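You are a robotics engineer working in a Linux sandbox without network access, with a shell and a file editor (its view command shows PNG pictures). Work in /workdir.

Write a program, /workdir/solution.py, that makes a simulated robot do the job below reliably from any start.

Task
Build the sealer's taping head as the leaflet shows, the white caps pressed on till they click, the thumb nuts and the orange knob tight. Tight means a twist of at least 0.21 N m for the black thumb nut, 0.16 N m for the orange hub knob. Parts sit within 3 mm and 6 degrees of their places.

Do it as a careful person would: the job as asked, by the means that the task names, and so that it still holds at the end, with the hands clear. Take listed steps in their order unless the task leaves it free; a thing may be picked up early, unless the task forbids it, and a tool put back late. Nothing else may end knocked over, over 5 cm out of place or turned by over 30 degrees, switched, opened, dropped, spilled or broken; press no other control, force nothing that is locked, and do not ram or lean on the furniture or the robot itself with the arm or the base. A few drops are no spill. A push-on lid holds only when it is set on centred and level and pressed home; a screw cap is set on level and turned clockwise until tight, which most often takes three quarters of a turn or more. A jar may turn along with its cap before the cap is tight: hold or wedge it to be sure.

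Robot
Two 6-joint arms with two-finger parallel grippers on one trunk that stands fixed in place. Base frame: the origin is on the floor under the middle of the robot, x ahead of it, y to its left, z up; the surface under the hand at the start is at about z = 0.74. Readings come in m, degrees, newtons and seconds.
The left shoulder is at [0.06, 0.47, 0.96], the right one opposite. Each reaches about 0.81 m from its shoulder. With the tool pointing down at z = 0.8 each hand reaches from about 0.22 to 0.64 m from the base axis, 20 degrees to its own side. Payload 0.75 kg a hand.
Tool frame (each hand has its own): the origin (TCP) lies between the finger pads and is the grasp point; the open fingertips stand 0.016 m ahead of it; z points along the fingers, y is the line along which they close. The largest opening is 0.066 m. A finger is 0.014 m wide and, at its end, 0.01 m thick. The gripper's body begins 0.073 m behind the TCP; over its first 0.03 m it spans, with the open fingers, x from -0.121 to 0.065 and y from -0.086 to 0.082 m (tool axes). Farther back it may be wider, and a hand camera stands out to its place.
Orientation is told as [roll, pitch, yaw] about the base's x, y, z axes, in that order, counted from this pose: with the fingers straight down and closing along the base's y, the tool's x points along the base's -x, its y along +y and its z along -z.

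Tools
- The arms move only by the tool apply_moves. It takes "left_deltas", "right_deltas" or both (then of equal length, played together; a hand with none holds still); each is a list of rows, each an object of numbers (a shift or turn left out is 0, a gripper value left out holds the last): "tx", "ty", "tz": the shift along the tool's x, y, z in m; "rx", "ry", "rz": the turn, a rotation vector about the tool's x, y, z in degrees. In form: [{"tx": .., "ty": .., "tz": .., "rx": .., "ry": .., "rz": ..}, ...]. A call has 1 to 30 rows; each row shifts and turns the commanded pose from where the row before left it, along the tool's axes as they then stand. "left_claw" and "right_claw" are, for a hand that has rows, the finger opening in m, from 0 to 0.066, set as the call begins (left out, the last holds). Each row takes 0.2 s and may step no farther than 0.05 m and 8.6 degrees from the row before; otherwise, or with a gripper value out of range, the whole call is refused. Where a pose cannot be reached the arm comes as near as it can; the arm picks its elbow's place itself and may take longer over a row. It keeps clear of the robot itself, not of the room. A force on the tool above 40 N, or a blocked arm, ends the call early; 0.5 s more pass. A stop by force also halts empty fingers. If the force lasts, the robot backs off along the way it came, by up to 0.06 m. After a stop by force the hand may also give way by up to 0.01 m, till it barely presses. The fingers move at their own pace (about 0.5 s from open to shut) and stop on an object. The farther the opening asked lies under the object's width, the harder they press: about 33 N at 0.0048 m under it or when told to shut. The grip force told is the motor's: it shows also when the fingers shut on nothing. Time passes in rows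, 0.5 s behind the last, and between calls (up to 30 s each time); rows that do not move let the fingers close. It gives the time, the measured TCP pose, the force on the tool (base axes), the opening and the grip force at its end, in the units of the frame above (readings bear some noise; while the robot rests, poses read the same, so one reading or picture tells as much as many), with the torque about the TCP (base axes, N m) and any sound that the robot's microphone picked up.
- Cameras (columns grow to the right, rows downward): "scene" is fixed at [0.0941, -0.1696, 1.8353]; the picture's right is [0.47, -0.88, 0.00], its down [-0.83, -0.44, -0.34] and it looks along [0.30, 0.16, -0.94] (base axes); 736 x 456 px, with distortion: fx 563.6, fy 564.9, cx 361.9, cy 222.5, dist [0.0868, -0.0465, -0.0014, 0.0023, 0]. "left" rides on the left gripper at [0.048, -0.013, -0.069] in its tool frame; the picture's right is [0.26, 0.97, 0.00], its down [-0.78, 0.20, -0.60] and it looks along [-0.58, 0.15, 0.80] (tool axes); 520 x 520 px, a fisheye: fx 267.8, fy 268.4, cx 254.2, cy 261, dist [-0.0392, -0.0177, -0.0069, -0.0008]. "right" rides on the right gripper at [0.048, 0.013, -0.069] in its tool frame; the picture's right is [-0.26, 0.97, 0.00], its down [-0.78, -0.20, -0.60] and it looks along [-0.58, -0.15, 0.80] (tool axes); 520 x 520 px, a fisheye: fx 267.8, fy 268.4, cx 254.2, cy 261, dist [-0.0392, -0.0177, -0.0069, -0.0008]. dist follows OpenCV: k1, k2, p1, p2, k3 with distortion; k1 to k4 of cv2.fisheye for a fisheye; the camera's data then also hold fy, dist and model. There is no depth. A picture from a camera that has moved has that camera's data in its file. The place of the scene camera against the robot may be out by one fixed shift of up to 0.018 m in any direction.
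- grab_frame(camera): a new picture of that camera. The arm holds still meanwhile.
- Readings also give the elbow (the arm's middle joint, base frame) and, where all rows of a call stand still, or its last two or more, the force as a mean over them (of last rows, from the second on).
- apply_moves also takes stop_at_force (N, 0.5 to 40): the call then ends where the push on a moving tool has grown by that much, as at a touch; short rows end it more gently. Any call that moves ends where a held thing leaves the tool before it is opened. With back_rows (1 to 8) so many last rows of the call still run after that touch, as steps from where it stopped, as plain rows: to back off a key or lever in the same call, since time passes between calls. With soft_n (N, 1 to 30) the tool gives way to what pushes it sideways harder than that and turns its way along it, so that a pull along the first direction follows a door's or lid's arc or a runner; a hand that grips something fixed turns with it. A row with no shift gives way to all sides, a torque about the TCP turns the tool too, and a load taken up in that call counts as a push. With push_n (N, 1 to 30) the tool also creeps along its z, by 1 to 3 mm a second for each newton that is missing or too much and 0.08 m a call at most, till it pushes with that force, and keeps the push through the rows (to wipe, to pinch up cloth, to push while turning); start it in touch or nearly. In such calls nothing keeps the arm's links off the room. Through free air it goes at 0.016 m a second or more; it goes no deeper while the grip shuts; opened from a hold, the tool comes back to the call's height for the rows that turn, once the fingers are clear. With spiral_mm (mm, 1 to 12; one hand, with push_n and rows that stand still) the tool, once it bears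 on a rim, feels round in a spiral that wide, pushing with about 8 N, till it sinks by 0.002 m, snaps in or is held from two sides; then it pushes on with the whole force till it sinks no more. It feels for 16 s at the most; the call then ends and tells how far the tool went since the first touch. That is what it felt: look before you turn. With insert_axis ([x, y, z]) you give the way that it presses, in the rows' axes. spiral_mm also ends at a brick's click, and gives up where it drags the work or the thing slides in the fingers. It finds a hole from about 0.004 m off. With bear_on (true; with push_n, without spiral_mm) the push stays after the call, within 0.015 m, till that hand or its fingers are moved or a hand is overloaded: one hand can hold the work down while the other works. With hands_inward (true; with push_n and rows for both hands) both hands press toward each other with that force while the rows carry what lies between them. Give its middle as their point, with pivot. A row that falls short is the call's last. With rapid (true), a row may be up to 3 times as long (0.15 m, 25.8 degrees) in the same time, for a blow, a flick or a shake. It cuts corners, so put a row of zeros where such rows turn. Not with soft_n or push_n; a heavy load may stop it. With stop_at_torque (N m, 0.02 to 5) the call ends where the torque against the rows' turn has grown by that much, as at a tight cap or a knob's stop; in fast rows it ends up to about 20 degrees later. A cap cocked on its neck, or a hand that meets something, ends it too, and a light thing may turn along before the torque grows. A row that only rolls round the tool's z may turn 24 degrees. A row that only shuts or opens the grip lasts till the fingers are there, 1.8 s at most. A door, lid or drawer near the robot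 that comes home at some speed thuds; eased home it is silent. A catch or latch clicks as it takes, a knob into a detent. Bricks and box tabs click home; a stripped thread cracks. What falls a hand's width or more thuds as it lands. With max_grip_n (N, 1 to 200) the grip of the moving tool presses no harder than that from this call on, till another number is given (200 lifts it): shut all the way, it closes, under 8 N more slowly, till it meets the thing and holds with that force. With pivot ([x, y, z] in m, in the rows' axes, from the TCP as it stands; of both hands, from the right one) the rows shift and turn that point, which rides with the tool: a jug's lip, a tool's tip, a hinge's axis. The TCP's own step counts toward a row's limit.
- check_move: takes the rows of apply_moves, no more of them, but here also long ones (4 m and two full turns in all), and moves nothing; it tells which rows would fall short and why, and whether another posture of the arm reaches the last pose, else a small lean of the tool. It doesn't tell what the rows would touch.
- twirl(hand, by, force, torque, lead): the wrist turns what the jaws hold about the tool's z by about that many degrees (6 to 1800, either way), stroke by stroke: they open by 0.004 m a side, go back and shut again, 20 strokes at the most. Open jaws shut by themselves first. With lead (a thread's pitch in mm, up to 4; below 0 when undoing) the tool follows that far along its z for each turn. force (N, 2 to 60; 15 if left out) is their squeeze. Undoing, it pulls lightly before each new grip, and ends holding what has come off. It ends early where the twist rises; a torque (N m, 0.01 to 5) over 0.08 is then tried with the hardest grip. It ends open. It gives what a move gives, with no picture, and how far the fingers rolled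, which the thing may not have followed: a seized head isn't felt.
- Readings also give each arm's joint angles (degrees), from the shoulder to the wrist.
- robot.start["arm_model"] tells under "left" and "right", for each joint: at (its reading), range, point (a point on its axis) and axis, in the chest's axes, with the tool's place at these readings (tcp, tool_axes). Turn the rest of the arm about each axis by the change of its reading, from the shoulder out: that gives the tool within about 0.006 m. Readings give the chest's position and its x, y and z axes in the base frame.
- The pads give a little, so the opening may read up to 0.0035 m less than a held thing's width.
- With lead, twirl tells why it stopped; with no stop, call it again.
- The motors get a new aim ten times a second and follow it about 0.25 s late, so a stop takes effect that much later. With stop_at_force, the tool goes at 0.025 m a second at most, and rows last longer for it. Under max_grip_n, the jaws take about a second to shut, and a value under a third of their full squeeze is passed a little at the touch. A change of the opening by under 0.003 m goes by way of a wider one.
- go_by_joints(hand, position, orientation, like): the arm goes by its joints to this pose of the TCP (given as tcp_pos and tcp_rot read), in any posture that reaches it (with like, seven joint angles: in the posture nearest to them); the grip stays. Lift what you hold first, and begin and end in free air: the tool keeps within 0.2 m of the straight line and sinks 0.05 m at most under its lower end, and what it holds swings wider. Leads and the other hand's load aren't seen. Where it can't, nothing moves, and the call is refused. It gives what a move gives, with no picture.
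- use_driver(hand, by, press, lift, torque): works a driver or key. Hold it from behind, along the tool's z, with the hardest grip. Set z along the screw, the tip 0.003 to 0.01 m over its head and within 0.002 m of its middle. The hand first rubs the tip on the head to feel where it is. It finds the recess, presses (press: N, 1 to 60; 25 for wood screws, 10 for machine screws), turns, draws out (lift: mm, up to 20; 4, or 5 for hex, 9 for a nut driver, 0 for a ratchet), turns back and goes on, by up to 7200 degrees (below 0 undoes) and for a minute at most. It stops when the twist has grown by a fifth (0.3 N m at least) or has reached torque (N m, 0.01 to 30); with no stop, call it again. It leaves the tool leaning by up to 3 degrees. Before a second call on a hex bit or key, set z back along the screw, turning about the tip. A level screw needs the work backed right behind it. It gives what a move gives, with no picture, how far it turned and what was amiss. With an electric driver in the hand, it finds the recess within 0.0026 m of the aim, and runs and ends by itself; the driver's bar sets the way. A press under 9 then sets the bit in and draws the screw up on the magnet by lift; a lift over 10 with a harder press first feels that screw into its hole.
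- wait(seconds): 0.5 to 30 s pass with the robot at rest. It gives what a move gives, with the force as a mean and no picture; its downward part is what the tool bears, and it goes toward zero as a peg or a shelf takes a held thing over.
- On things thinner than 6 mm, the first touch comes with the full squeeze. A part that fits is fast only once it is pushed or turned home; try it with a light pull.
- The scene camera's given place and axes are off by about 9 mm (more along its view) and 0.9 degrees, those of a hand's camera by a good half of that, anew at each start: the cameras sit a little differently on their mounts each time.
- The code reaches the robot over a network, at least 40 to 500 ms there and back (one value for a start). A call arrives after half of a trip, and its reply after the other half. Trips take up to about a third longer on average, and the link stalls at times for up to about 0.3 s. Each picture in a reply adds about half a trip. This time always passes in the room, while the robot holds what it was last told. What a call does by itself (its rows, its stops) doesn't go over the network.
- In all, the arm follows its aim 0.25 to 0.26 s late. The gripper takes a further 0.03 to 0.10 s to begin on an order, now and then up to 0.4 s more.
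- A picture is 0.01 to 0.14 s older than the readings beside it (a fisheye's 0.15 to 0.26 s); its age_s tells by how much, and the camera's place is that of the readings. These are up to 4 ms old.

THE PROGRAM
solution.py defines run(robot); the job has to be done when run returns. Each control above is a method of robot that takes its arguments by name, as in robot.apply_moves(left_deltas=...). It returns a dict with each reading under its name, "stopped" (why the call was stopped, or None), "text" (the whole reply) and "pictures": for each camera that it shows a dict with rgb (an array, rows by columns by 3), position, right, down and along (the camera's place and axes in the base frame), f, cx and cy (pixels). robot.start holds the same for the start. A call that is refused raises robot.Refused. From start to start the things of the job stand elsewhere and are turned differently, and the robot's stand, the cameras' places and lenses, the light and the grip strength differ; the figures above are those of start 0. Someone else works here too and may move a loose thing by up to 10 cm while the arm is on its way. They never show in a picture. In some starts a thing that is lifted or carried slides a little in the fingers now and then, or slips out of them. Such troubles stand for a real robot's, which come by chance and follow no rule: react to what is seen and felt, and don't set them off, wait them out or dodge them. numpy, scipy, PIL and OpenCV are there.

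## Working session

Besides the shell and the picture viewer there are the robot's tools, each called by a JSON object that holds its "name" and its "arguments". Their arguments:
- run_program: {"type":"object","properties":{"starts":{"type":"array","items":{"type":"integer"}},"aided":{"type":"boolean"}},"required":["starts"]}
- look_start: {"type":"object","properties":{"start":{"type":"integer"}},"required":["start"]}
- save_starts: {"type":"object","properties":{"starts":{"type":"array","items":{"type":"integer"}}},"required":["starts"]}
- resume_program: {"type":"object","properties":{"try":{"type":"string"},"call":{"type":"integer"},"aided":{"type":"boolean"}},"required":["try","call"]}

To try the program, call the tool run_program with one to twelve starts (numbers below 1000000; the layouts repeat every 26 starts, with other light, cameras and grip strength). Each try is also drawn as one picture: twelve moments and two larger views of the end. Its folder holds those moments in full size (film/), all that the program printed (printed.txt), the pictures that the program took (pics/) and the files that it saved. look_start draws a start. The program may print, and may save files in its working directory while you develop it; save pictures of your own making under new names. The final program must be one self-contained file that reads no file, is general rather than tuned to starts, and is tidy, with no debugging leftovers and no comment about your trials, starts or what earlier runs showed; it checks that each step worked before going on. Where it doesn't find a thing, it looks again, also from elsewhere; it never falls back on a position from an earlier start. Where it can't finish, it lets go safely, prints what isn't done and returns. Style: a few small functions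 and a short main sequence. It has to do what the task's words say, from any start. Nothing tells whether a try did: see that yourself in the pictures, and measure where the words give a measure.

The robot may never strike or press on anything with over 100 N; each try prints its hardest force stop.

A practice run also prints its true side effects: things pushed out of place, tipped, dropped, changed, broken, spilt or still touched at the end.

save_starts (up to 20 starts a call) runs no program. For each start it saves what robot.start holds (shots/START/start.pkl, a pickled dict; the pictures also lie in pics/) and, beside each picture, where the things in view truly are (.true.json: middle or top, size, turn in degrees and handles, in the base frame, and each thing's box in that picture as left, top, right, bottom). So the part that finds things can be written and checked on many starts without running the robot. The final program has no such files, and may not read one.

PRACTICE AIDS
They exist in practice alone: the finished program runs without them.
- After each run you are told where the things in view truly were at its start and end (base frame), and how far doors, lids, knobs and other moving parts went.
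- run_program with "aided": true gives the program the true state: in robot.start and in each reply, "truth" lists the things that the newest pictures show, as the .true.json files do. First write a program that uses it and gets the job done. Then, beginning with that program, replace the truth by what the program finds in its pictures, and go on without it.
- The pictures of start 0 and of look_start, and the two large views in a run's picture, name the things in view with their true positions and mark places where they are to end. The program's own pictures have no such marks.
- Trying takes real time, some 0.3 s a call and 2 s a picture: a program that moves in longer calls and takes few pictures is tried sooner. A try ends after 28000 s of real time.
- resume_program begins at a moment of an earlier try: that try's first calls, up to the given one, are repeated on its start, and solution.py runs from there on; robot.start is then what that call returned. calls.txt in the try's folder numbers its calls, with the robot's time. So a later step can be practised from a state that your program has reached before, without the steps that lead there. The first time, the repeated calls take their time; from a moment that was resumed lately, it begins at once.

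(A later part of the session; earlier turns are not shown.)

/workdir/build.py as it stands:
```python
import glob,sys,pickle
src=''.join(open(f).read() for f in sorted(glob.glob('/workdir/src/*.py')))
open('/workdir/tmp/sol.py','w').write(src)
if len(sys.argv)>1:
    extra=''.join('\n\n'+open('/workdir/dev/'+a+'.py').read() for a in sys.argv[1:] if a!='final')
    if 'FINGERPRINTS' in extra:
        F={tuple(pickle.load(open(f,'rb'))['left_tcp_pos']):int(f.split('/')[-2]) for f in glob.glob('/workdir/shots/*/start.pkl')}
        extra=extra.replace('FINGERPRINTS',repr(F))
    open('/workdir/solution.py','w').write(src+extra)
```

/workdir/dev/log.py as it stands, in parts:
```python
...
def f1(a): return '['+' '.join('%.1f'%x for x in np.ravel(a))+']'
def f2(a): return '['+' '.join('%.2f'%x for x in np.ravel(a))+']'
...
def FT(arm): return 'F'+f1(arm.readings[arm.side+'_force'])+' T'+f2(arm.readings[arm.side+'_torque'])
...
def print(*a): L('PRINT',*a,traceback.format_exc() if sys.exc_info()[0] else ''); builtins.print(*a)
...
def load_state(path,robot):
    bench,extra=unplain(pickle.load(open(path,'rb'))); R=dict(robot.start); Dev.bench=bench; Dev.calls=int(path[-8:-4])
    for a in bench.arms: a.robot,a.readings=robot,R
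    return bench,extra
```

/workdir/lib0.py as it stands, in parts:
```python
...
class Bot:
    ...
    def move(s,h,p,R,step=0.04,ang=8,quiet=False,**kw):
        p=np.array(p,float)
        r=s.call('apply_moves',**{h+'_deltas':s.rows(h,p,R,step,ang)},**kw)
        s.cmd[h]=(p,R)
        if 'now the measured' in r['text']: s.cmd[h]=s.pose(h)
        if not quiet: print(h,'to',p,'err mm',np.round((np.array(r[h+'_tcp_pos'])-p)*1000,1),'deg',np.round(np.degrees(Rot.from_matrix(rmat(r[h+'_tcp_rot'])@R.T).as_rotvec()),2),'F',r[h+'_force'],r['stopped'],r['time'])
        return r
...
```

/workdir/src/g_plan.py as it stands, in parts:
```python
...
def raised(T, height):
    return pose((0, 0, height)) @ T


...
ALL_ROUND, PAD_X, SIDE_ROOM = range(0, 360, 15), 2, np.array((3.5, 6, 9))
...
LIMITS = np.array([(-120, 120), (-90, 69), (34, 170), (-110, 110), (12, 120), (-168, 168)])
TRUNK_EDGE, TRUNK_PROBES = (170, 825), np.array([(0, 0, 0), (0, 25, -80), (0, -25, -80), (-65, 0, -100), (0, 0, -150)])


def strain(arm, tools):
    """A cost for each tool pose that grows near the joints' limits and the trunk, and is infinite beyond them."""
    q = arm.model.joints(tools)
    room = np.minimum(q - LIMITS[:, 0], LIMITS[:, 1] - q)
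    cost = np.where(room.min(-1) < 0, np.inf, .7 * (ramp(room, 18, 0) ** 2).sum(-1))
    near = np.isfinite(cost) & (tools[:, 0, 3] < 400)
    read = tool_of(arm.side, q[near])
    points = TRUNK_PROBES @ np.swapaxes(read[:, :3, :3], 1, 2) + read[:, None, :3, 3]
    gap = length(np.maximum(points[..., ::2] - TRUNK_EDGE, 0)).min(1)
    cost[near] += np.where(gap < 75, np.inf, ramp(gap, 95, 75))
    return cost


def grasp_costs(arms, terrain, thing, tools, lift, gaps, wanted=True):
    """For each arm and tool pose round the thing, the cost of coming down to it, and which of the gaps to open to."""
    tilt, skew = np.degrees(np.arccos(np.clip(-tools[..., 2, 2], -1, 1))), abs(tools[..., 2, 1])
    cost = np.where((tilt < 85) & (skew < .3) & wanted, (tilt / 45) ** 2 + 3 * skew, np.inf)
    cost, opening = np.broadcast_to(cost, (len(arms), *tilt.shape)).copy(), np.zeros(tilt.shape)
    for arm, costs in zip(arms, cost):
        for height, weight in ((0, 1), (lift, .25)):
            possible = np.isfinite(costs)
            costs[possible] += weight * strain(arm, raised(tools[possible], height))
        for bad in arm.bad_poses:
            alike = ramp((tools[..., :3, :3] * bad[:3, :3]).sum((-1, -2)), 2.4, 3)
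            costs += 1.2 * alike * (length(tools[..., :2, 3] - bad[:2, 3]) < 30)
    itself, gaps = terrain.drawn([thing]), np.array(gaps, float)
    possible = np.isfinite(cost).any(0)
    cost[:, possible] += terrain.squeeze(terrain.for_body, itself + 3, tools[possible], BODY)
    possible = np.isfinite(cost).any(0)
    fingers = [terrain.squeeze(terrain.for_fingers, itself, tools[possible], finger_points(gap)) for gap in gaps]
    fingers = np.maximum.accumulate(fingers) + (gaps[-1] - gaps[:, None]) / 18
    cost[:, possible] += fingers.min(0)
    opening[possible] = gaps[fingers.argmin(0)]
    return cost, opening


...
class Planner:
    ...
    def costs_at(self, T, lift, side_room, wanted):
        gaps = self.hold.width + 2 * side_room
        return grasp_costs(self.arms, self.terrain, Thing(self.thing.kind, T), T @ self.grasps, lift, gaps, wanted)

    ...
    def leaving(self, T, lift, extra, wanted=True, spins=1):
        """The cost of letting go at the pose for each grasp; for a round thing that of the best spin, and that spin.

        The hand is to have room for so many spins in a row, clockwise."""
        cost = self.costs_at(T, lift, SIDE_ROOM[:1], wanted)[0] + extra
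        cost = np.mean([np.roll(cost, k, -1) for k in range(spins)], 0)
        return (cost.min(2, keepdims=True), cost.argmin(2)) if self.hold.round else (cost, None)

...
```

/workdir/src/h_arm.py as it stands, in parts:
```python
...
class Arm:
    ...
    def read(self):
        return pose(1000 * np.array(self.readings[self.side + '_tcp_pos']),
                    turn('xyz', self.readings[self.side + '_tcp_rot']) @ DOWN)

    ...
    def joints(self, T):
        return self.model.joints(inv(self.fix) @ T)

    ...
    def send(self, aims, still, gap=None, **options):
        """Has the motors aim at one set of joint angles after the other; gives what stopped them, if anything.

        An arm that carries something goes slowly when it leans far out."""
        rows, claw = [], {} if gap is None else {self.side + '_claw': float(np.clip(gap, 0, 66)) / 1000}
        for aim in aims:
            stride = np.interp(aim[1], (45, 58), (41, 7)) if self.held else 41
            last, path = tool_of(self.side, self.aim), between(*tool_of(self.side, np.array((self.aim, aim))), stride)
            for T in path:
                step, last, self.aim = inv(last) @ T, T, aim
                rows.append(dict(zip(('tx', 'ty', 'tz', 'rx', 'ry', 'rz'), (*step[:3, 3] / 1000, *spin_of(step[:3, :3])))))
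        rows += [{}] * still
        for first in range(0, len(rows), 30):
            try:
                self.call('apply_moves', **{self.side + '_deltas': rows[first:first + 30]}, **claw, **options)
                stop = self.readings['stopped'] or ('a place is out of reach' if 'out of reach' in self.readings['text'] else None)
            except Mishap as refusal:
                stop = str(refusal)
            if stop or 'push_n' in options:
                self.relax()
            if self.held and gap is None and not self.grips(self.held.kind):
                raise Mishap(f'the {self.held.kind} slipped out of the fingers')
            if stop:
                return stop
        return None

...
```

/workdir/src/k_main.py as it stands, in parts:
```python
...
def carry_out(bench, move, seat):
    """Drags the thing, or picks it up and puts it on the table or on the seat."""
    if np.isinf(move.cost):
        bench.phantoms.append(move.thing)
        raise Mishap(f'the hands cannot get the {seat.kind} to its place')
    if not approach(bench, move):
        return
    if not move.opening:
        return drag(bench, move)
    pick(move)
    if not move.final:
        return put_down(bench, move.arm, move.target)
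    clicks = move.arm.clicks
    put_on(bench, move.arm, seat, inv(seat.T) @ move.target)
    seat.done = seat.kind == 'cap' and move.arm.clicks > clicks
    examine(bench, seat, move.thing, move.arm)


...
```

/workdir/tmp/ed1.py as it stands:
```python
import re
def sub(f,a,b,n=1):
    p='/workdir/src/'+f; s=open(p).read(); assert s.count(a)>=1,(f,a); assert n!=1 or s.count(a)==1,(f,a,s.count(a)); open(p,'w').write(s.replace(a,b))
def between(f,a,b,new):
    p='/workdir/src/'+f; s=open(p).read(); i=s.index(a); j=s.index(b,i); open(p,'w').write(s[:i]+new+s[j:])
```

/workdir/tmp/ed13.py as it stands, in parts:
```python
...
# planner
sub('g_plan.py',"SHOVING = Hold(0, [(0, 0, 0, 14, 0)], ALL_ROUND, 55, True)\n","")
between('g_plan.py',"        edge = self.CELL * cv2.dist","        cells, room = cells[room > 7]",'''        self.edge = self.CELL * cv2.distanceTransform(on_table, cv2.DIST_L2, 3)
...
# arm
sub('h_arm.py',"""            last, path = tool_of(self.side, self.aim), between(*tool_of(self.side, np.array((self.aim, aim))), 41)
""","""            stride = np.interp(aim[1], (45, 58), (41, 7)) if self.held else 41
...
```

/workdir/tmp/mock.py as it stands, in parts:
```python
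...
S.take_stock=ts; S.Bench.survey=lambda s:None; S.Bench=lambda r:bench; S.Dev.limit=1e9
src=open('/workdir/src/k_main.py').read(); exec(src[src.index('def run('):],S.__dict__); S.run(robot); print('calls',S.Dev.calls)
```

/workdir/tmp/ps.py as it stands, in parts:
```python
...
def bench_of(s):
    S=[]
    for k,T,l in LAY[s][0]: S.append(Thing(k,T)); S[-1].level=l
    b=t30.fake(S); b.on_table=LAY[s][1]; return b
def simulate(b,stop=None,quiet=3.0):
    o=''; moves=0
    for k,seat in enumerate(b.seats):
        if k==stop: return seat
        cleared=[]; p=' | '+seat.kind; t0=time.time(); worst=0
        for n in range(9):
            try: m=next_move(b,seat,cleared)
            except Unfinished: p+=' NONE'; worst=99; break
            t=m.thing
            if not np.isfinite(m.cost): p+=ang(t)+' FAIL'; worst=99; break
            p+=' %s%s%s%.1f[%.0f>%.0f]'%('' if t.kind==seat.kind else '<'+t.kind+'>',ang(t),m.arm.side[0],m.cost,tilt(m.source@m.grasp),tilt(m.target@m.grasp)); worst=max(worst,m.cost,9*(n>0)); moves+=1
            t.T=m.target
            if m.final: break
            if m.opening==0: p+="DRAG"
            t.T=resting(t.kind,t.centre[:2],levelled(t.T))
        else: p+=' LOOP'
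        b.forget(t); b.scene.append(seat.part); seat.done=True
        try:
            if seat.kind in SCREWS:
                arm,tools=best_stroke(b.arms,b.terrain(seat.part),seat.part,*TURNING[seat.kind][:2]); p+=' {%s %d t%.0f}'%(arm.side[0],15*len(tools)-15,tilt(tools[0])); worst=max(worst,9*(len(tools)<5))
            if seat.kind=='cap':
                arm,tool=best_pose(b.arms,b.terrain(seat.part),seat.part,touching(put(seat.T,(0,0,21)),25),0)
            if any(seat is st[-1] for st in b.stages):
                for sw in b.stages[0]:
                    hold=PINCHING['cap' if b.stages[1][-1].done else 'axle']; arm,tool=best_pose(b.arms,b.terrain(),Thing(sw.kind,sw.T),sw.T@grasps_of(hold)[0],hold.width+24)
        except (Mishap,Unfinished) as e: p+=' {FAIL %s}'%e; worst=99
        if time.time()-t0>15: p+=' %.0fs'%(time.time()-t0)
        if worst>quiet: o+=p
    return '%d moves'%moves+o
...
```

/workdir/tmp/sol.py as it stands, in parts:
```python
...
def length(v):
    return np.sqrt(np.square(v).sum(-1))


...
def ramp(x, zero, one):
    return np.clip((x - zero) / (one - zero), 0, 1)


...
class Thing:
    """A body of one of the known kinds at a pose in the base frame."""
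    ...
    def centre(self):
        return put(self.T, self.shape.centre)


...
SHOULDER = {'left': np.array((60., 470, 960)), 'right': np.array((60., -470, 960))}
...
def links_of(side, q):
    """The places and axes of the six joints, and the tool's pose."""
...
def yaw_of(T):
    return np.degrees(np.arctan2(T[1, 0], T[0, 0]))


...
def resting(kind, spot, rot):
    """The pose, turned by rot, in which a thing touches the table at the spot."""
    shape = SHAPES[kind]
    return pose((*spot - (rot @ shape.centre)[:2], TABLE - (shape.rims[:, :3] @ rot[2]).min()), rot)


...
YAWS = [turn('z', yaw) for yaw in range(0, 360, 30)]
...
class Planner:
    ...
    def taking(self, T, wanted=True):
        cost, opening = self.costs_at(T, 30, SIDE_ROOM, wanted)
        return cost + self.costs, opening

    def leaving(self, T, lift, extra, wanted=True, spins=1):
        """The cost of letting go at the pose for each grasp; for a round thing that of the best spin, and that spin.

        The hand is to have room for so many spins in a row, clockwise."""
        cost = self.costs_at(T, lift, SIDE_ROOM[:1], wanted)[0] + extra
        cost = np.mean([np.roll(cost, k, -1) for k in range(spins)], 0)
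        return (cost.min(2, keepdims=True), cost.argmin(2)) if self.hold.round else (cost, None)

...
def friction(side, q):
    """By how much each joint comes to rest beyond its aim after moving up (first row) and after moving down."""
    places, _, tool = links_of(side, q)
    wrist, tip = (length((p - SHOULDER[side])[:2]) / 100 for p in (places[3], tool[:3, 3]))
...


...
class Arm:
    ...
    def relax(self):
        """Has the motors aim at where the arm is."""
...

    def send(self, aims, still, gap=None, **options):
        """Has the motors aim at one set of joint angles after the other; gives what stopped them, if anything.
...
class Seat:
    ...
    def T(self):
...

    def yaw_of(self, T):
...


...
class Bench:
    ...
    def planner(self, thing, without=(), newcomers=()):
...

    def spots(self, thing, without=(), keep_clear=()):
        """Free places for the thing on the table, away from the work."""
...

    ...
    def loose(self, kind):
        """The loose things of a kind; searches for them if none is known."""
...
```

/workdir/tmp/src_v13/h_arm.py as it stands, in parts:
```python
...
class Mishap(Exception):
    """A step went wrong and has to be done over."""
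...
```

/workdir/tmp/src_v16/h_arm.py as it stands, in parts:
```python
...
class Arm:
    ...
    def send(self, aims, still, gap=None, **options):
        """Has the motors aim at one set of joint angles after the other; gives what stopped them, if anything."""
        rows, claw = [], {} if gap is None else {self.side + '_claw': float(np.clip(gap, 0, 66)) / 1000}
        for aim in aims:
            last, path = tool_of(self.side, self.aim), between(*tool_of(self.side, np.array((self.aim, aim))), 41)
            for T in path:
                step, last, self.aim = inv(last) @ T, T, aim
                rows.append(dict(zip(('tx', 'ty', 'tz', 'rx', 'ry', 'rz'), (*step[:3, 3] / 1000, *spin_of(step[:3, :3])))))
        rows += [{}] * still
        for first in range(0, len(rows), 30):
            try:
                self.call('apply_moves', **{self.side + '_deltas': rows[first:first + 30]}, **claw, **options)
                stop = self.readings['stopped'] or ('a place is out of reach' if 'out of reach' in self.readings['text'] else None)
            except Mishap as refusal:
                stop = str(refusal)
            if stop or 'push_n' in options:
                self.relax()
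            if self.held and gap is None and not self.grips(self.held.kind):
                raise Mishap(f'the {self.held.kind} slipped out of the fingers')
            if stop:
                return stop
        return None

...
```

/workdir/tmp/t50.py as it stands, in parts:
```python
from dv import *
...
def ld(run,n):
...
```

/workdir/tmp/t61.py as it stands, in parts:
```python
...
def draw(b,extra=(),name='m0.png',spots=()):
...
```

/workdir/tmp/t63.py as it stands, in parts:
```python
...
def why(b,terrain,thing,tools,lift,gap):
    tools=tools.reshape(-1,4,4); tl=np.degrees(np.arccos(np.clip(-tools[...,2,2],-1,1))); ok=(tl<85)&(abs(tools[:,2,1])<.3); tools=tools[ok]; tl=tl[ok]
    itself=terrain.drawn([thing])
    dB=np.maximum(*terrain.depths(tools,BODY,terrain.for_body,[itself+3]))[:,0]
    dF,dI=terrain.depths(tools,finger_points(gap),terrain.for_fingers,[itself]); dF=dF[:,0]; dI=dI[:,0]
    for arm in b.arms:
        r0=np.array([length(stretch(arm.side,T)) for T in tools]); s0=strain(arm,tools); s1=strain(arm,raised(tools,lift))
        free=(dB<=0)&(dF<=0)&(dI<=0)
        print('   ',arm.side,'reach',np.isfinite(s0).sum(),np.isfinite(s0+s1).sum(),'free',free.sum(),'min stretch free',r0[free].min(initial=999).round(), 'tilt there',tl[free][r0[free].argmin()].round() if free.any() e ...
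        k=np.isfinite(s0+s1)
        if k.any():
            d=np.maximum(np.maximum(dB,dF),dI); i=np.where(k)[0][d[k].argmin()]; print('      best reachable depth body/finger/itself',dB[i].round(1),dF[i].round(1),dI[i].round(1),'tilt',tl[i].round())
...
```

```bash
cd /workdir/tmp; cp -r ../src src_v17; cat > ed20.py <<'E'
from ed1 import *
sub('g_plan.py','''def strain(arm, tools):
    """A cost for each tool pose that grows near the joints' limits and the trunk, and is infinite beyond them."""
    q = arm.model.joints(tools)
    room = np.minimum(q - LIMITS[:, 0], LIMITS[:, 1] - q)
    cost = np.where(room.min(-1) < 0, np.inf, .7 * (ramp(room, 18, 0) ** 2).sum(-1))
''','''def burden(side, q, thing):
    """The torque (N m) that the arm and the thing in its hand put on the shoulder, which lifts about 12.8."""
    places, _, tools = links_of(side, q)
    elbow, wrist, tip, load = (length((p - SHOULDER[side])[..., :2]) / 1000
                               for p in (places[..., 2, :], places[..., 3, :], tools[..., :3, 3], thing.centre))
    return 8.4 * elbow + 9.2 * wrist + 4.65 * tip + WEIGHTS.get(thing.kind, 1) * load


def strain(arm, tools, thing):
    """A cost for each tool pose that grows near the joints' limits and the trunk, and is infinite beyond them."""
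    q = arm.model.joints(tools)
    room = np.minimum(q - LIMITS[:, 0], LIMITS[:, 1] - q)
    cost = np.where(room.min(-1) < 0, np.inf, .7 * (ramp(room, 18, 0) ** 2).sum(-1))
    if thing.kind in WEIGHTS:
        cost += 6 * np.maximum(burden(arm.side, q, thing) - 12, 0) ** 2
''')
sub('g_plan.py','WEIGHTS.get(thing.kind, 1)','WEIGHTS[thing.kind]')
sub('g_plan.py','''TRUNK_EDGE, TRUNK_PROBES''','''WEIGHTS = {'cover': 3.5, 'roll': 3, 'brass roller': 2.4}
TRUNK_EDGE, TRUNK_PROBES''')
sub('g_plan.py','strain(arm, raised(tools[possible], height))','strain(arm, raised(tools[possible], height), thing)')
sub('g_plan.py','''        The hand is to have room for so many spins in a row, clockwise."""
        cost = self.costs_at(T, lift, SIDE_ROOM[:1], wanted)[0] + extra''','''        The hand is to have room for so many spins in a row, clockwise, and for a knob's lobes at any of them."""
        cost = self.costs_at(T, lift, SIDE_ROOM[:1] + 2 * (self.thing.kind == 'knob'), wanted)[0] + extra''')
sub('h_arm.py','''gives what stopped them, if anything.

        An arm that carries something goes slowly when it leans far out."""''','''gives what stopped them, if anything."""''')
sub('h_arm.py','''            stride = np.interp(aim[1], (45, 58), (41, 7)) if self.held else 41
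''','')
sub('h_arm.py','np.array((self.aim, aim))), stride)','np.array((self.aim, aim))), 41)')
sub('k_main.py','''        bench.phantoms.append(move.thing)
        raise Mishap(f'the hands cannot get''','''        bench.phantoms += [move.thing] * np.isinf(bench.planner(move.thing).effort)
        raise Mishap(f'the hands cannot get''')
E
python3 ed20.py; grep -n "phantoms" ../src/*.py; sed -i 's/strain(arm,tools)/strain(arm,tools,thing)/; s/strain(arm,raised(tools,lift))/strain(arm,raised(tools,lift),thing)/' t63.py
python3 - <<'E'
s=open('/workdir/tmp/ps.py').read()
s=s.replace("            t.T=m.target\n","""            if t.kind in WEIGHTS:
                G=[burden(m.arm.side,m.arm.model.joints(T@m.grasp),Thing(t.kind,T)) for T in (m.source,m.target)]
                if max(G)>12.3: p+='G%.1f>%.1f'%tuple(G); worst=max(worst,9)
            t.T=m.target
""")
open('/workdir/tmp/ps.py','w').write(s)
E
cd ..; python3 build.py; sed -n 150,222p src/f_find.py
```

```text
../src/f_find.py:168:def credit(thing, scene, phantoms):
../src/f_find.py:173:    doubts = sum(other.kind == thing.kind and length(other.centre - thing.centre) < 10 for other in phantoms)
../src/f_find.py:186:def find(kind, count, volume, views, scene, phantoms):
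../src/f_find.py:204:            fit.support = credit(fit, scene, phantoms)
../src/f_find.py:212:def take_stock(views, scene, on_table=None, phantoms=()):
../src/f_find.py:219:        for thing in find(kind, count, volume, views, scene, phantoms) if count else ():
../src/i_bench.py:61:        self.scene, self.phantoms, self.stages, self.plate, self.on_table = [], [], [], None, None
../src/i_bench.py:154:        take_stock(views, self.scene, self.on_table, self.phantoms)
../src/j_skills.py:19:            bench.phantoms.append(thing)
../src/k_main.py:53:        bench.phantoms += [move.thing] * np.isinf(bench.planner(move.thing).effort)
    T = pose(thing.centre, levelled(free)) @ pose(-thing.shape.centre)
    drop = LEVELS - put(T, thing.shape.rims[:, :3])[:, 2].min()
    if abs(drop).min() < 4 and free[:3, 2] @ T[:3, 2] > .96 and thing.support > .15:
        thing.T = pose((0, 0, drop[abs(drop).argmin()])) @ T
        fit_things([thing], views, scene, (2, 2, .5, .1, .1, 3), 3)
        flat = support([thing], views, scene)[0]
        thing.level = flat > .88 * thing.support
        thing.T, thing.support = (thing.T, flat) if thing.level else (free, thing.support)


def intrudes(thing, others):
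    """Whether the thing reaches into the table or into one of the others."""
    points = put(thing.T, thing.shape.skin[::len(thing.shape.skin) // 150])
    return points[:, 2].min() < TABLE - 2.5 - thing.shape.radius / 30 or any(
        np.mean(other.shape.distance(put(inv(other.T), points)) < (3 if other.kind == 'leaflet' else -2)) > .06
        or (other.kind == thing.kind and length(other.centre - thing.centre) < 12) for other in others)


def credit(thing, scene, phantoms):
    """The thing's support, less if it is small and rests on nothing known or was found wanting there before."""
    points = put(thing.T, thing.shape.skin[::len(thing.shape.skin) // 150]) - (0, 0, 3)
    floats = thing.shape.radius < 45 and points[:, 2].min() > TABLE + 1 and all(
        other.shape.distance(put(inv(other.T), points)).min() > 1 for other in scene)
    doubts = sum(other.kind == thing.kind and length(other.centre - thing.centre) < 10 for other in phantoms)
    return thing.support * .7 ** (floats + doubts)


def rack_guesses(views, scene):
    """The rack is mostly hidden by the cover, but the link lies across its rails."""
    places = [pose((*put(link.T, (x, y, 0))[:2], TABLE), turn('z', spin_of(link.T[:3, :3])[2] + yaw))
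              for link in scene if link.kind == 'link'
              for x in (-10, 0, 10) for y in range(-80, 81, 20) for yaw in (-6, 0, 6)]
    racks = [Thing('rack', T) for T in places]
    return sorted(racks, key=lambda rack: -support([rack], views_of(rack, views, 3), scene, 6)[0])[:6]


def find(kind, count, volume, views, scene, phantoms):
    """The things of this kind, up to count of them, that the views bear out."""
    queue, tried, found = list(enumerate(rack_guesses(views, scene))) if kind == 'rack' else [], [], []
    for rest in STOCK[kind][1]:
        things = [(score, Thing(kind, T)) for score, T in volume.guesses(kind, *rest, 60 if kind == 'tube' else 6 * count)]
        by_edges = sorted(things, key=lambda entry: -support([entry[1]], views_of(entry[1], views, 3), [], 4)[0])
        things = dict.fromkeys(thing for pair in zip(things, by_edges) for _, thing in pair)
        queue += zip(range(8 * count), things)
    for rank, thing in sorted(queue, key=lambda entry: entry[0]):
        if rank > 2 * count and sum(thing.support > (.3 if kind in ('board', 'leaflet') else .42) for thing in found) == count:
            break
        seen_in = views_of(thing, views, 5 if thing.shape.radius < 100 else 8)
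        settle(thing, seen_in, scene)
        fits = [thing]
        for shift in (-7, 7) if .2 < thing.support < .42 and abs(thing.T[2, 2]) < .3 and kind != 'leaflet' else ():
            fits.append(Thing(kind, thing.T @ pose((0, 0, shift))))
            settle(fits[-1], seen_in, scene)
        for fit in fits:
            fit.support = credit(fit, scene, phantoms)
        tried, found = [t for t in tried + fits if t.support > .23], []
        for thing in sorted(tried, key=lambda t: -t.support):
            if len(found) < count and volume.holds(thing) and not intrudes(thing, scene + found):
                found.append(thing)
    return found


def take_stock(views, scene, on_table=None, phantoms=()):
    """Adds to the scene all that it lacks and the views show; gives the map of the table top."""
    volume = Volume(views, on_table)
    for thing in scene:
        volume.explain(thing)
    for kind, (count, _) in STOCK.items():
        count -= sum(thing.kind == kind for thing in scene)
        for thing in find(kind, count, volume, views, scene, phantoms) if count else ():
            scene.append(thing)
            volume.explain(thing)
    return volume.on_table
```

```bash
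cd /workdir/tmp; python3 - <<'E'
from ed1 import *
sub('k_main.py','''        bench.phantoms += [move.thing] * np.isinf(bench.planner(move.thing).effort)
''','''        if np.isinf(bench.planner(move.thing).effort):
            bench.phantoms.append(move.thing)
''')
E
cd ..; python3 build.py; cd tmp; export OMP_NUM_THREADS=1; (python3 ps.py 0 1 2 3 4 5 6 7 8 9 10 11 12 > psA.txt 2>&1 &) ; python3 ps.py 13 14 15 16 17 18 19 20 21 22 23 24 25 > psB.txt 2>&1; sleep 20; cat psA.txt psB.txt | python3 -c "
import sys
for l in sys.stdin:
    p=l.strip().split(' | '); print(p[0],'|',' | '.join(x for x in p[1:] if 'G1' in x or 'FAIL' in x or 'LOOP' in x or 'NONE' in x or 'knob' in x))"
```

```text
0 [428.  50.] 65s 24 moves | brass r5.3[45>45]G12.4>11.9 | knob r3.0[36>45] {l 75 t40}
1 [431.  50.] 22s 22 moves | roll l4.9[40>40]G11.9>12.4
2 [380. 101.] 23s 24 moves | knob r4.2[-10>5] l0.7[15>15] {l 135 t25}
3 [479. -99.] 25s 26 moves | cover l9.1[4>10] r7.1[50>50]G12.7>11.5 | nut <roll>l7.2[40>40]G12.8>7.5 r1.8[35>35] {l 120 t30}
4 [430.  50.] 18s 21 moves | roll l4.6[40>40]G11.0>12.4
5 [431. -50.] 58s 24 moves | roll l6.0[35>35]G12.4>8.0 r1.7[20>20]
6 [480.   0.] 104s 25 moves | roll l19.8[45>45]G12.6>7.8 r13.1[45>45]G12.4>12.9
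7 [433.  50.] 37s 23 moves | roll l4.8[40>40]G12.0>12.5 | knob (35)r4.3[10>45] {l 75 t40}
8 [432. -50.] 32s 23 moves | roll l6.9[40>40]G12.4>7.9 r1.7[20>20]
13 [430. -50.] 12s 21 moves | roll l8.1[40>40]G12.5>7.9 r2.0[20>20]
14 [380.  -0.] 28s 24 moves | 
15 [ 480. -200.] 52s 28 moves | brass r12.9[50>50]G13.1>10.5 | cover <roll>r7.2[50>50]G12.7>11.8 <roll>l0.0[0>0] FAIL 24s | nut (50)r4.1[20>20]DRAG <hub>r0.4[-0>0] <hub>l0.2[10>10] <roll>l0.0[0>0] <roll>l0.0[0>0] <knob>r0.0[0>0] <knob>r0.0[0>0](90) FAIL {r 195 t0}
16 [380.  -0.] 23s 22 moves | roll l4.6[40>40]G11.7>12.4
17 [430. -50.] 41s 25 moves | hub <roll>l6.9[45>45]G12.7>9.2 r0.5[20>20]
18 [431. -50.] 22s 24 moves | hub <roll>l6.6[45>45]G12.7>9.2 r0.5[20>20]
19 [429. -49.] 40s 24 moves | roll l6.8[35>35]G12.4>7.9 r2.0[25>25]
20 [381.  -1.] 38s 24 moves | roll l4.8[40>40]G10.2>12.4
21 [429. -51.] 25s 23 moves | brass r6.4[50>50]G12.5>11.0 | roll l6.0[35>35]G12.3>8.0 r1.6[20>20]
22 [431.  50.] 23s 22 moves | roll l4.7[40>40]G11.9>12.4
23 [430.  49.] 21s 23 moves | blue arm <knob>l3.0[-0>0] l1.0[-20>-20] | brass l8.1[45>45]G12.8>11.5 | roll l4.6[40>40]G11.9>12.4
24 [430. -50.] 15s 23 moves | hub <roll>l7.7[45>45]G12.8>9.3 r0.5[20>20] | knob (38)r3.6[-19>20] {r 105 t30}
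25 [ 479. -101.] 28s 29 moves | tube <roll>r17.9[50>50]G13.3>9.9 <hub>r0.7[25>25] <cover>l1.0[0>0] <nut>r1.3[20>20] <hub>l0.0[0>0] <nut>l0.2[5>5] <nut>r1.9[-10>-10] <nut>r0.3[5>5] <knob>r0.3[-0>0] LOOP | knob NONE {r 90 t30}
```

```bash
cd /workdir; ls runs/019_start93/state05*; sed -n 545,552p runs/019_start93/calls.txt | cut -c1-150; cat > dev/exp1.py <<'E'
def run(robot):
    bench,_=load_state(sorted(p for p in __import__('glob').glob('/workdir/runs/019_start93/state*.pkl') if int(p[-8:-4])<=548)[-1],robot); arm=bench.arms[1]; arm.held=None
    q0=arm.q; P=builtins.print; T0=arm.read
    def G(): return burden('right',arm.q,Thing('brass roller',arm.read))
    def show(tag,stop): P(tag,'lag',f1((arm.q-arm.aim)[1:3]),'dq',f2((arm.q-q0)[[1,2,4]]),'r %.0f z %.0f G %.2f'%(length((arm.read[:3,3]-SHOULDER['right'])[:2]),arm.read[2,3],G()),FT(arm),'gap %.1f'%arm.gap,(stop or '')[:70])
    def go(tag,aims,still=2,**k):
        stop=arm.send(aims,still,**k); show(tag,stop); return stop
    d=lambda s,e=0:q0+np.array((0,s,e,0,-s-e+0.,0))
    P(q0,friction('right',q0)); arm.relax(); show('start','')
    go('elbow up',[d(-3,-3),d(-3,-6),d(-3,-9)])
    go('pull 5',[d(-5,-9)],4)
    for amp,rep in ((1.5,1),(3,1),(3,2),(3.6,1),(1.5,1)):
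        for wrist in (0,):
            s=(arm.q-q0)[1]; e=-9-1.6*s
            aims=[d(s-5.5,e+amp*k) for _ in range(12//rep) for k in ((-1,1) if rep==1 else (0,-1,0,1))]+[d(s-5.5,e)]
            go('dither %.1f %d'%(amp,rep),aims)
    for k in range(8):
        s=(arm.q-q0)[1]; e=-9-1.6*s
        go('pull',[d(s-5.5,e)],5)
    for k in range(3):
        s=(arm.q-q0)[1]; e=-9-1.6*s
        go('dither',[d(s-5.5,e+3*k) for _ in range(12) for k in (-1,1)]+[d(s-5.5,e)])
        s=(arm.q-q0)[1]; e=-9-1.6*s
        go('pull',[d(s-5.5,e)],5)
E
python3 build.py log exp1
```

```text
runs/019_start93/state0505.pkl
runs/019_start93/state0540.pkl
runs/019_start93/state0587.pkl
545 1193.5 s apply_moves
546 1195.2 s apply_moves
547 1196.9 s apply_moves
548 1198.2 s apply_moves
549 1201.1 s apply_moves
550 1202.0 s go_by_joints
551 1205.8 s apply_moves
552 1206.7 s go_by_joints
```

{"name": "resume_program", "arguments": {"try": "019_start93", "call": 548}}

```text
start 93: the program ran to its end; ended at 1244 s after 33 calls; force stops 11, the hardest at 40 N; side effects: th guide1 is still touched; picture: runs/021_start93/film.png
truly, at the start (base frame, m): black swing arm middle [0.379, -0.104, 0.773], turned -101.0 degrees; red rubber roller middle [0.639, -0.693, 0.765], turned 102.0 degrees; blue swing arm middle [0.46, 0.032, 0.773], turned -5.0 degrees; black rubber roller middle [0.632, -0.52, 0.775], turned 113.0 degrees; link bar middle [0.651, 0.115, 0.76], turned 1.0 degrees; white guide roller middle [0.442, -0.713, 0.767], turned 33.0 degrees; knurled brass roller middle [0.804, -0.465, 0.767], turned -63.0 degrees; white guide roller middle [0.513, -0.676, 0.767], turned -96.0 degrees; spacer tube middle [0.405, -0.342, 0.77], turned 173.0 degrees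; spacer tube middle [0.597, -0.152, 0.77], turned 77.0 degrees; spacer tube middle [0.662, -0.436, 0.78], turned -10.0 degrees; yellow cover plate middle [0.65, 0.21, 0.773], turned 1.0 degrees; tape hub middle [0.608, -0.32, 0.773], turned 39.0 degrees; small tape roll middle [0.628, -0.06, 0.764], turned -97.0 degrees; axle cap middle [0.376, -0.294, 0.747], turned 109.0 degrees; axle cap middle [0.351, -0.528, 0.747], turned -16.0 degrees
truly, at the end (base frame, m): black swing arm middle [0.443, -0.115, 0.789], turned -148.0 degrees; red rubber roller middle [0.393, -0.146, 0.787], turned 29.0 degrees; blue swing arm middle [0.429, -0.279, 0.789], turned 149.0 degrees; black rubber roller middle [0.392, -0.257, 0.786], turned 32.0 degrees; link bar middle [0.463, -0.183, 0.775], turned 74.0 degrees; white guide roller middle [0.442, -0.713, 0.767], turned 33.0 degrees; knurled brass roller middle [0.794, -0.465, 0.804], turned -63.0 degrees; white guide roller middle [0.518, -0.141, 0.783], turned 158.0 degrees; spacer tube middle [0.405, -0.342, 0.77], turned 173.0 degrees; spacer tube middle [0.597, -0.152, 0.77], turned 77.0 degrees; spacer tube middle [0.662, -0.436, 0.78], turned -10.0 degrees; yellow cover plate middle [0.65, 0.21, 0.773], turned 1.0 degrees; tape hub middle [0.608, -0.32, 0.773], turned 39.0 degrees; small tape roll middle [0.628, -0.06, 0.764], turned -97.0 degrees; axle cap middle [0.394, -0.146, 0.822], turned 103.0 degrees; axle cap middle [0.399, -0.245, 0.818], turned 48.0 degrees
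 [2.1 0.3] dq [-0.47 -7.09 14.66] r 731 z 809 G 13.18 F[14.6 -1.2 -2.9] T[0.06 0.28 -0.02] gap 27.6 stopped in row 6 (right hand): the force on the tool passed its limit 
dither 3.6 1 lag [3.4 0.5] dq [-2.53 -7.76 14.70] r 738 z 840 G 13.22 F[-6.0 1.0 -6.6] T[-0.03 -0.25 0.00] gap 27.6 
dither 1.5 1 lag [2.1 0.3] dq [-2.47 -4.80 13.78] r 730 z 819 G 13.14 F[13.4 0.9 -2.4] T[0.00 0.23 -0.03] gap 27.6 stopped in row 3 (right hand): the force on the tool passed its limit 
pull lag [5.3 0.6] dq [-2.71 -4.41 13.33] r 730 z 820 G 13.13 F[30.0 -0.4 -12.2] T[0.09 0.23 0.02] gap 27.6 
pull lag [5.5 0.1] dq [-2.74 -4.54 13.39] r 730 z 822 G 13.13 F[29.5 0.1 -12.0] T[0.07 0.19 0.00] gap 27.6 
pull lag [5.5 -0.1] dq [-2.71 -4.77 13.49] r 731 z 823 G 13.14 F[28.6 -1.2 -11.0] T[0.04 0.19 -0.01] gap 27.6 
pull lag [2.1 0.5] dq [-2.76 -4.24 13.21] r 730 z 820 G 13.13 F[14.4 -0.1 -2.1] T[0.00 0.28 0.04] gap 27.6 stopped in row 3 (right hand): the force on the tool passed its limit 
pull lag [5.3 0.1] dq [-2.92 -4.54 13.76] r 730 z 823 G 13.13 F[9.4 -0.6 -12.0] T[-0.04 -0.26 0.02] gap 27.6 
pull lag [5.3 0.0] dq [-3.15 -4.31 13.57] r 730 z 825 G 13.13 F[19.2 -0.7 -10.4] T[0.11 0.12 0.00] gap 27.6 
pull lag [2.0 0.6] dq [-3.05 -4.04 13.39] r 729 z 822 G 13.12 F[15.5 0.3 -2.6] T[-0.03 0.26 0.02] gap 27.6 stopped in row 4 (right hand): the force on the tool passed its limit 
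pull lag [1.9 0.6] dq [-3.08 -2.68 12.76] r 726 z 814 G 13.08 F[5.3 -0.9 -3.8] T[0.00 -0.22 -0.03] gap 27.6 stopped in row 4 (right hand): the force on the tool passed its limit 
dither lag [2.1 0.6] dq [-3.09 -3.62 13.42] r 728 z 819 G 13.10 F[16.6 -0.1 -2.6] T[-0.02 0.25 0.00] gap 27.6 stopped in row 5 (right hand): the force on the tool passed its limit 
pull lag [2.0 0.3] dq [-3.03 -3.44 13.38] r 727 z 817 G 13.10 F[-5.4 0.4 -1.4] T[-0.01 -0.04 0.02] gap 27.6 stopped in row 5 (right hand): the force on the tool passed its limit 
dither lag [2.1 0.6] dq [-3.23 -2.54 12.48] r 727 z 815 G 13.08 F[15.2 0.1 -3.6] T[0.03 0.26 -0.03] gap 27.6 stopped in row 5 (right hand): the force on the tool passed its limit 
pull lag [5.3 0.1] dq [-3.45 -3.73 13.29] r 729 z 825 G 13.11 F[8.5 0.3 -11.8] T[0.02 -0.28 -0.01] gap 27.6 
dither lag [2.0 0.9] dq [-3.39 -3.23 13.22] r 728 z 820 G 13.09 F[-12.3 -1.3 -4.3] T[-0.02 -0.25 -0.03] gap 27.6 stopped in row 4 (right hand): the force on the tool passed its limit 
pull lag [5.4 0.1] dq [-3.47 -3.50 13.17] r 729 z 824 G 13.11 F[12.0 -0.9 -12.4] T[0.07 -0.20 -0.02] gap 27.6
```

```bash
cd /workdir; head -9 runs/021_start93/printed.txt | cut -c1-200
```

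```text
[-0.  68.4 41.3  1.1 20.   0.5] [[-0.1  0.5 -0.1 -0.2 -0.1 -0.2]
 [ 0.1  3.6  0.7  0.2  0.3  0.2]]
start lag [2.1 0.4] dq [0.00 0.07 -0.17] r 737 z 786 G 13.14 F[17.6 -0.3 -1.4] T[0.01 0.35 -0.01] gap 27.6 
elbow up lag [2.6 0.7] dq [-0.42 -8.26 12.18] r 741 z 823 G 13.27 F[-12.5 -0.2 -3.8] T[0.06 -0.22 0.00] gap 27.6 
pull 5 lag [4.5 0.5] dq [-0.52 -8.54 14.36] r 737 z 821 G 13.24 F[6.2 0.3 -10.0] T[-0.08 -0.21 0.01] gap 27.6 
dither 1.5 1 lag [2.1 0.2] dq [-0.49 -7.23 14.93] r 731 z 810 G 13.18 F[16.7 0.4 -2.2] T[0.06 0.26 0.01] gap 27.6 stopped in row 3 (right hand): the force on the tool passed its limit 
dither 3.0 1 lag [2.0 0.1] dq [-0.51 -7.59 15.11] r 732 z 812 G 13.19 F[-17.9 0.0 -2.0] T[0.05 -0.26 -0.03] gap 27.6 stopped in row 5 (right hand): the force on the tool passed its limit 
dither 3.0 2 lag [2.1 0.3] dq [-0.47 -7.09 14.66] r 731 z 809 G 13.18 F[14.6 -1.2 -2.9] T[0.06 0.28 -0.02] gap 27.6 stopped in row 6 (right hand): the force on the tool passed its limit 
dither 3.6 1 lag [3.4 0.5] dq [-2.53 -7.76 14.70] r 738 z 840 G 13.22 F[-6.0 1.0 -6.6] T[-0.03 -0.25 0.00] gap 27.6 
```

```bash
cd /workdir/tmp; cat > t76.py <<'E'
from t63 import *
from t50 import ld
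b=ld('019_start93',712); seat=[s for s in b.seats if s.kind=='cover'][0]; print([(t.kind,t.centre.round()) for t in b.scene if t.loose])
t=b.loose('cover')[0]; pl=b.planner(t); sp=b.spots(t); onward=pl.leaving(seat.T,seat.entry+25,0)[0]; al=[]
print(pl.effort,[onward[a].min() for a in (0,1)])
for yaw in YAWS:
    for spot in sp(yaw):
        al.append(spot); T=resting('cover',spot,yaw); c=pl.taking(T)[0]; l=pl.leaving(T,20,0)[0]
        a,d=(c+onward).min(),(l+pl.sources[0][1]).min()
        if np.isfinite(c.min((1,2))).all(): print(round(yaw_of(T)),spot,c.min((1,2)).round(1),round(a,1),round(d,1))
cv2.imwrite('m0.png',draw(b,spots=al))
E
python3 t76.py
```

```text
[('cover', array([651., 211., 774.])), ('roll', array([628., -61., 764.])), ('hub', array([ 608., -320.,  772.])), ('knob', array([ 468., -525.,  760.])), ('nut', array([ 355., -384.,  748.])), ('nut', array([ 371., -230.,  748.])), ('nut', array([ 603., -196.,  752.]))]
1.3900002247893426 [np.float64(inf), np.float64(7.199303101567821e-16)]
0 [360. 176.] [ 0.  18.7] 20.0 2.1
0 [360.  36.] [0.  0.2] 0.3 2.1
0 [360.  72.] [0.  0.7] 1.2 2.1
0 [360. 108.] [0.  2.8] 4.1 2.1
0 [372. 144.] [ 0.  10.5] 11.7 2.1
0 [396. 172.] [ 0.  24.7] 26.0 2.1
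0 [408. 140.] [ 0.  15.6] 17.1 2.1
30 [372. 176.] [ 0.  22.6] inf 2.2
30 [372. 136.] [0.  9.3] 12.6 2.2
30 [400. 156.] [ 0.  20.2] 26.6 2.2
60 [380. 144.] [ 0.  13.2] 15.2 2.6
60 [436. 108.] [ 0.  12.1] 13.6 2.4
60 [380. 108.] [0.  4.7] 6.3 2.6
60 [412. 132.] [ 0.  15.3] 16.9 2.4
90 [380.  84.] [0.  2.1] 3.2 2.3
90 [380. 152.] [ 0.  15.5] 17.0 2.4
90 [380.  48.] [0.  0.5] 0.9 2.2
90 [416.  48.] [0.  1.2] 1.8 2.1
90 [392. 116.] [0.  7.2] 8.8 2.3
90 [416.  84.] [0.  4.2] 5.6 2.2
90 [416. 140.] [ 0.  18.8] 20.3 2.4
120 [380.  64.] [0.  0.8] 1.4 2.2
120 [380. 132.] [0.  8.6] 10.1 2.2
120 [380.  28.] [0.  0.2] 0.4 2.2
120 [412.  52.] [0.  1.1] 1.7 2.1
120 [392.  96.] [0.  3.4] 4.8 2.1
120 [392. 164.] [ 0.  20.6] 21.8 2.1
150 [372.  92.] [0.  1.9] 2.7 2.1
150 [372. 160.] [ 0.  14.1] 15.5 2.1
150 [372.  24.] [0.  0.1] 0.2 2.2
150 [384.  56.] [0.  0.5] 0.9 2.2
150 [384. 124.] [0.  6.3] 7.6 2.1
150 [408.  80.] [0.  2.4] 3.6 2.1
150 [408. 148.] [ 0.  16.8] 18.2 2.1
150 [420. 112.] [0. 8.] 9.6 2.1
180 [360. 172.] [ 0.  14.6] 24.7 2.1
180 [360.  36.] [0.  0.1] 0.2 2.5
180 [360.  72.] [0.  0.5] 1.1 2.2
180 [360. 108.] [0.  2.1] 4.7 2.1
180 [372. 140.] [0.  7.3] 14.3 2.1
180 [396. 164.] [ 0.  18.5] inf 2.1
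180 [420. 140.] [ 0.  14.8] inf 2.2
-150 [372. 176.] [ 0.  16.9] inf 2.1
-150 [440. 168.] [ 0.  28.4] inf 2.3
-150 [372. 136.] [0.  5.8] 20.9 2.2
-150 [400. 156.] [ 0.  15.1] inf 2.2
-150 [464. 144.] [ 0.  24.2] inf 3.0
-120 [380. 144.] [0. 8.] 15.6 2.5
-120 [436. 108.] [0.  7.2] 12.6 7.3
-120 [380. 108.] [0.  2.5] 5.8 3.6
-120 [412. 132.] [0.  9.5] 16.5 3.6
-120 [392. 176.] [ 0.  20.5] inf 2.3
-90 [380.  84.] [0.  1.1] 1.7 3.6
-90 [380. 152.] [ 0.  10.3] 12.1 2.3
-90 [380.  48.] [0.  0.3] 0.5 6.3
-90 [416.  48.] [0.  0.7] 1.1 11.5
-90 [392. 116.] [0.  4.3] 5.5 3.0
-90 [416.  84.] [0.  2.7] 3.7 6.4
-90 [416. 140.] [ 0.  12.8] 14.1 3.3
-90 [392. 184.] [ 0.  23.4] 27.2 2.2
-60 [380.  64.] [0.  0.5] 0.9 2.6
-60 [380. 132.] [0.  6.4] 7.7 2.1
-60 [380.  28.] [0.  0.1] 0.2 3.6
-60 [412.  52.] [0.  0.9] 1.4 4.3
-60 [392.  96.] [0.  2.5] 3.8 2.4
-60 [392. 164.] [ 0.  17.6] 18.8 2.1
-30 [372.  92.] [0.  1.9] 2.7 2.1
-30 [372. 160.] [ 0.  13.9] 15.1 2.1
-30 [372.  24.] [0.  0.1] 0.2 2.2
-30 [384.  56.] [0.  0.5] 1.0 2.1
-30 [384. 124.] [0.  6.2] 7.5 2.1
-30 [408.  80.] [0.  2.7] 3.6 2.1
-30 [408. 148.] [ 0.  16.8] 18.1 2.1
-30 [420. 112.] [0.  8.1] 9.3 2.1
-30 [396. 184.] [ 0.  28.2] 29.5 2.1
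```

View /workdir/tmp/m0.png

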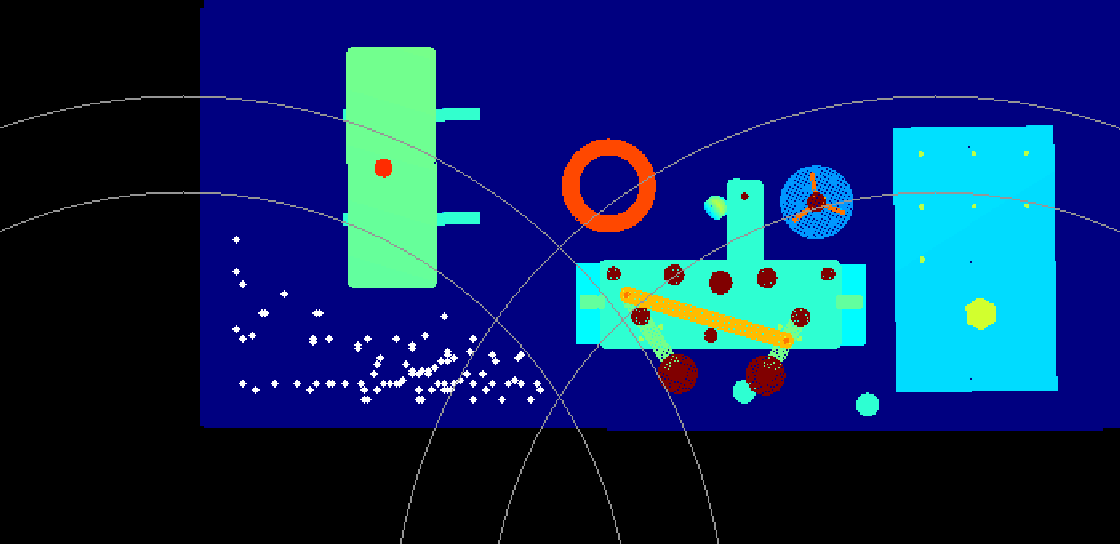

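```bash
cd /workdir/tmp; grep -E '^(15|3|25|6) ' psA.txt psB.txt | cut -c1-900; tail -4 psA.txt | cut -c1-600; cat > t77.py <<'E'
from t63 import *
b=bench_of(15); seat=simulate(b,stop=13); print(seat.kind,[(t.kind,t.centre.round()) for t in b.scene if t.loose])
t=b.loose('cover')[0]; pl=b.planner(t); sp=b.spots(t); onward=pl.leaving(seat.T,seat.entry+25,0)[0]; al=[]
print(pl.effort,[onward[a].min() for a in (0,1)])
for yaw in YAWS:
    for spot in sp(yaw): al.append(spot)
why(b,pl.terrain,t,t.T@pl.grasps,30,pl.hold.width+7)
why(b,pl.terrain,seat.part,seat.T@pl.grasps,37,pl.hold.width+7)
cv2.imwrite('m0.png',draw(b,spots=al))
E
python3 t77.py
```

```text
psA.txt:3 [479. -99.] 25s 26 moves | blue arm <red>r0.1[10>10] l2.0[-0>0] r0.0[0>0] | link l8.0[-0>0] r4.0[20>20] | cover l9.1[4>10] r7.1[50>50]G12.7>11.5 | nut <roll>l7.2[40>40]G12.8>7.5 r1.8[35>35] {l 120 t30} | roll l4.3[0>0] r2.3[30>30]
psA.txt:6 [480.   0.] 104s 25 moves | blue arm l2.3[-15>-15] r0.0[0>0] | white r4.1[45>45] | tube r2.0[-0>0] l0.0[-5>-5] | tube r6.2[55>55] | nut r2.6[-10>-10] l0.3[-10>-10] {l 195 t5} 42s | nut (180)r10.0[-25>55] (90)r2.6[45>-45] {l 135 t15} 20s | roll l19.8[45>45]G12.6>7.8 r13.1[45>45]G12.4>12.9
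psB.txt:15 [ 480. -200.] 52s 28 moves | link l8.3[-20>-20] r2.3[-10>-10] | brass r12.9[50>50]G13.1>10.5 | cover <roll>r7.2[50>50]G12.7>11.8 <roll>l0.0[0>0] FAIL 24s | nut (50)r4.1[20>20]DRAG <hub>r0.4[-0>0] <hub>l0.2[10>10] <roll>l0.0[0>0] <roll>l0.0[0>0] <knob>r0.0[0>0] <knob>r0.0[0>0](90) FAIL {r 195 t0}
psB.txt:25 [ 479. -101.] 28s 29 moves | blue arm l4.0[-30>-30] r0.0[0>0] | link l6.6[-0>0] r2.6[-10>-10] | tube <roll>r17.9[50>50]G13.3>9.9 <hub>r0.7[25>25] <cover>l1.0[0>0] <nut>r1.3[20>20] <hub>l0.0[0>0] <nut>l0.2[5>5] <nut>r1.9[-10>-10] <nut>r0.3[5>5] <knob>r0.3[-0>0] LOOP | cover l16.0[50>50]G8.7>13.3 | knob NONE {r 90 t30}
9 [429. -50.] 27s 23 moves | blue arm l2.0[-0>0] r0.0[0>0] | hub <roll>l6.1[45>45]G12.6>9.1 r0.5[20>20] | roll l3.8[0>0] r1.8[25>25] | knob (43)r5.7[2>45] {r 105 t30}
10 [480.   1.] 25s 26 moves | blue arm l5.6[40>40] r0.0[0>0] | red <cap>r3.4[-30>-30] r0.4[15>15] | tube r2.0[-0>0] l0.0[5>5] | nut r2.9[15>15] l0.2[-10>-10] {l 195 t5} | nut <hub>r0.8[20>20] r3.6[40>40] {l 135 t15} | roll l15.9[25>25] r13.2[45>45]G12.4>12.9
11 [ 380. -101.] 16s 23 moves | blue arm l2.0[-0>0] r0.0[0>0] | black <cap>r1.9[10>10] r0.1[-5>-5] | cover l3.0[40>40]G10.4>12.4 | hub <roll>r2.3[25>25] r0.0[-5>-5] | knob r3.1[-9>10] {r 195 t5}
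12 [429. -51.] 19s 23 moves | blue arm l2.0[-0>0] r0.0[0>0] | cover l3.8[-1>5] l1.8[40>40] | roll l8.1[40>40]G12.6>7.9 r1.6[20>20]
cover [('cover', array([651., 211., 773.])), ('roll', array([628., -61., 764.])), ('hub', array([ 607., -320.,  772.])), ('knob', array([ 468., -525.,  760.])), ('nut', array([ 354., -384.,  748.])), ('nut', array([ 371., -229.,  748.])), ('nut', array([ 602., -196.,  753.]))]
1.5530047876394173 [np.float64(inf), np.float64(7.199303101567821e-16)]
    left reach 202 200 free 949 min stretch free 490.0 tilt there 50.0
      best reachable depth body/finger/itself -32.3 -25.8 -6.9 tilt 50.0
    right reach 0 0 free 949 min stretch free 756.0 tilt there 50.0
    left reach 0 0 free 951 min stretch free 642.0 tilt there 50.0
    right reach 805 796 free 951 min stretch free 353.0 tilt there 50.0
      best reachable depth body/finger/itself -64.4 -41.7 -7.9 tilt 0.0
```

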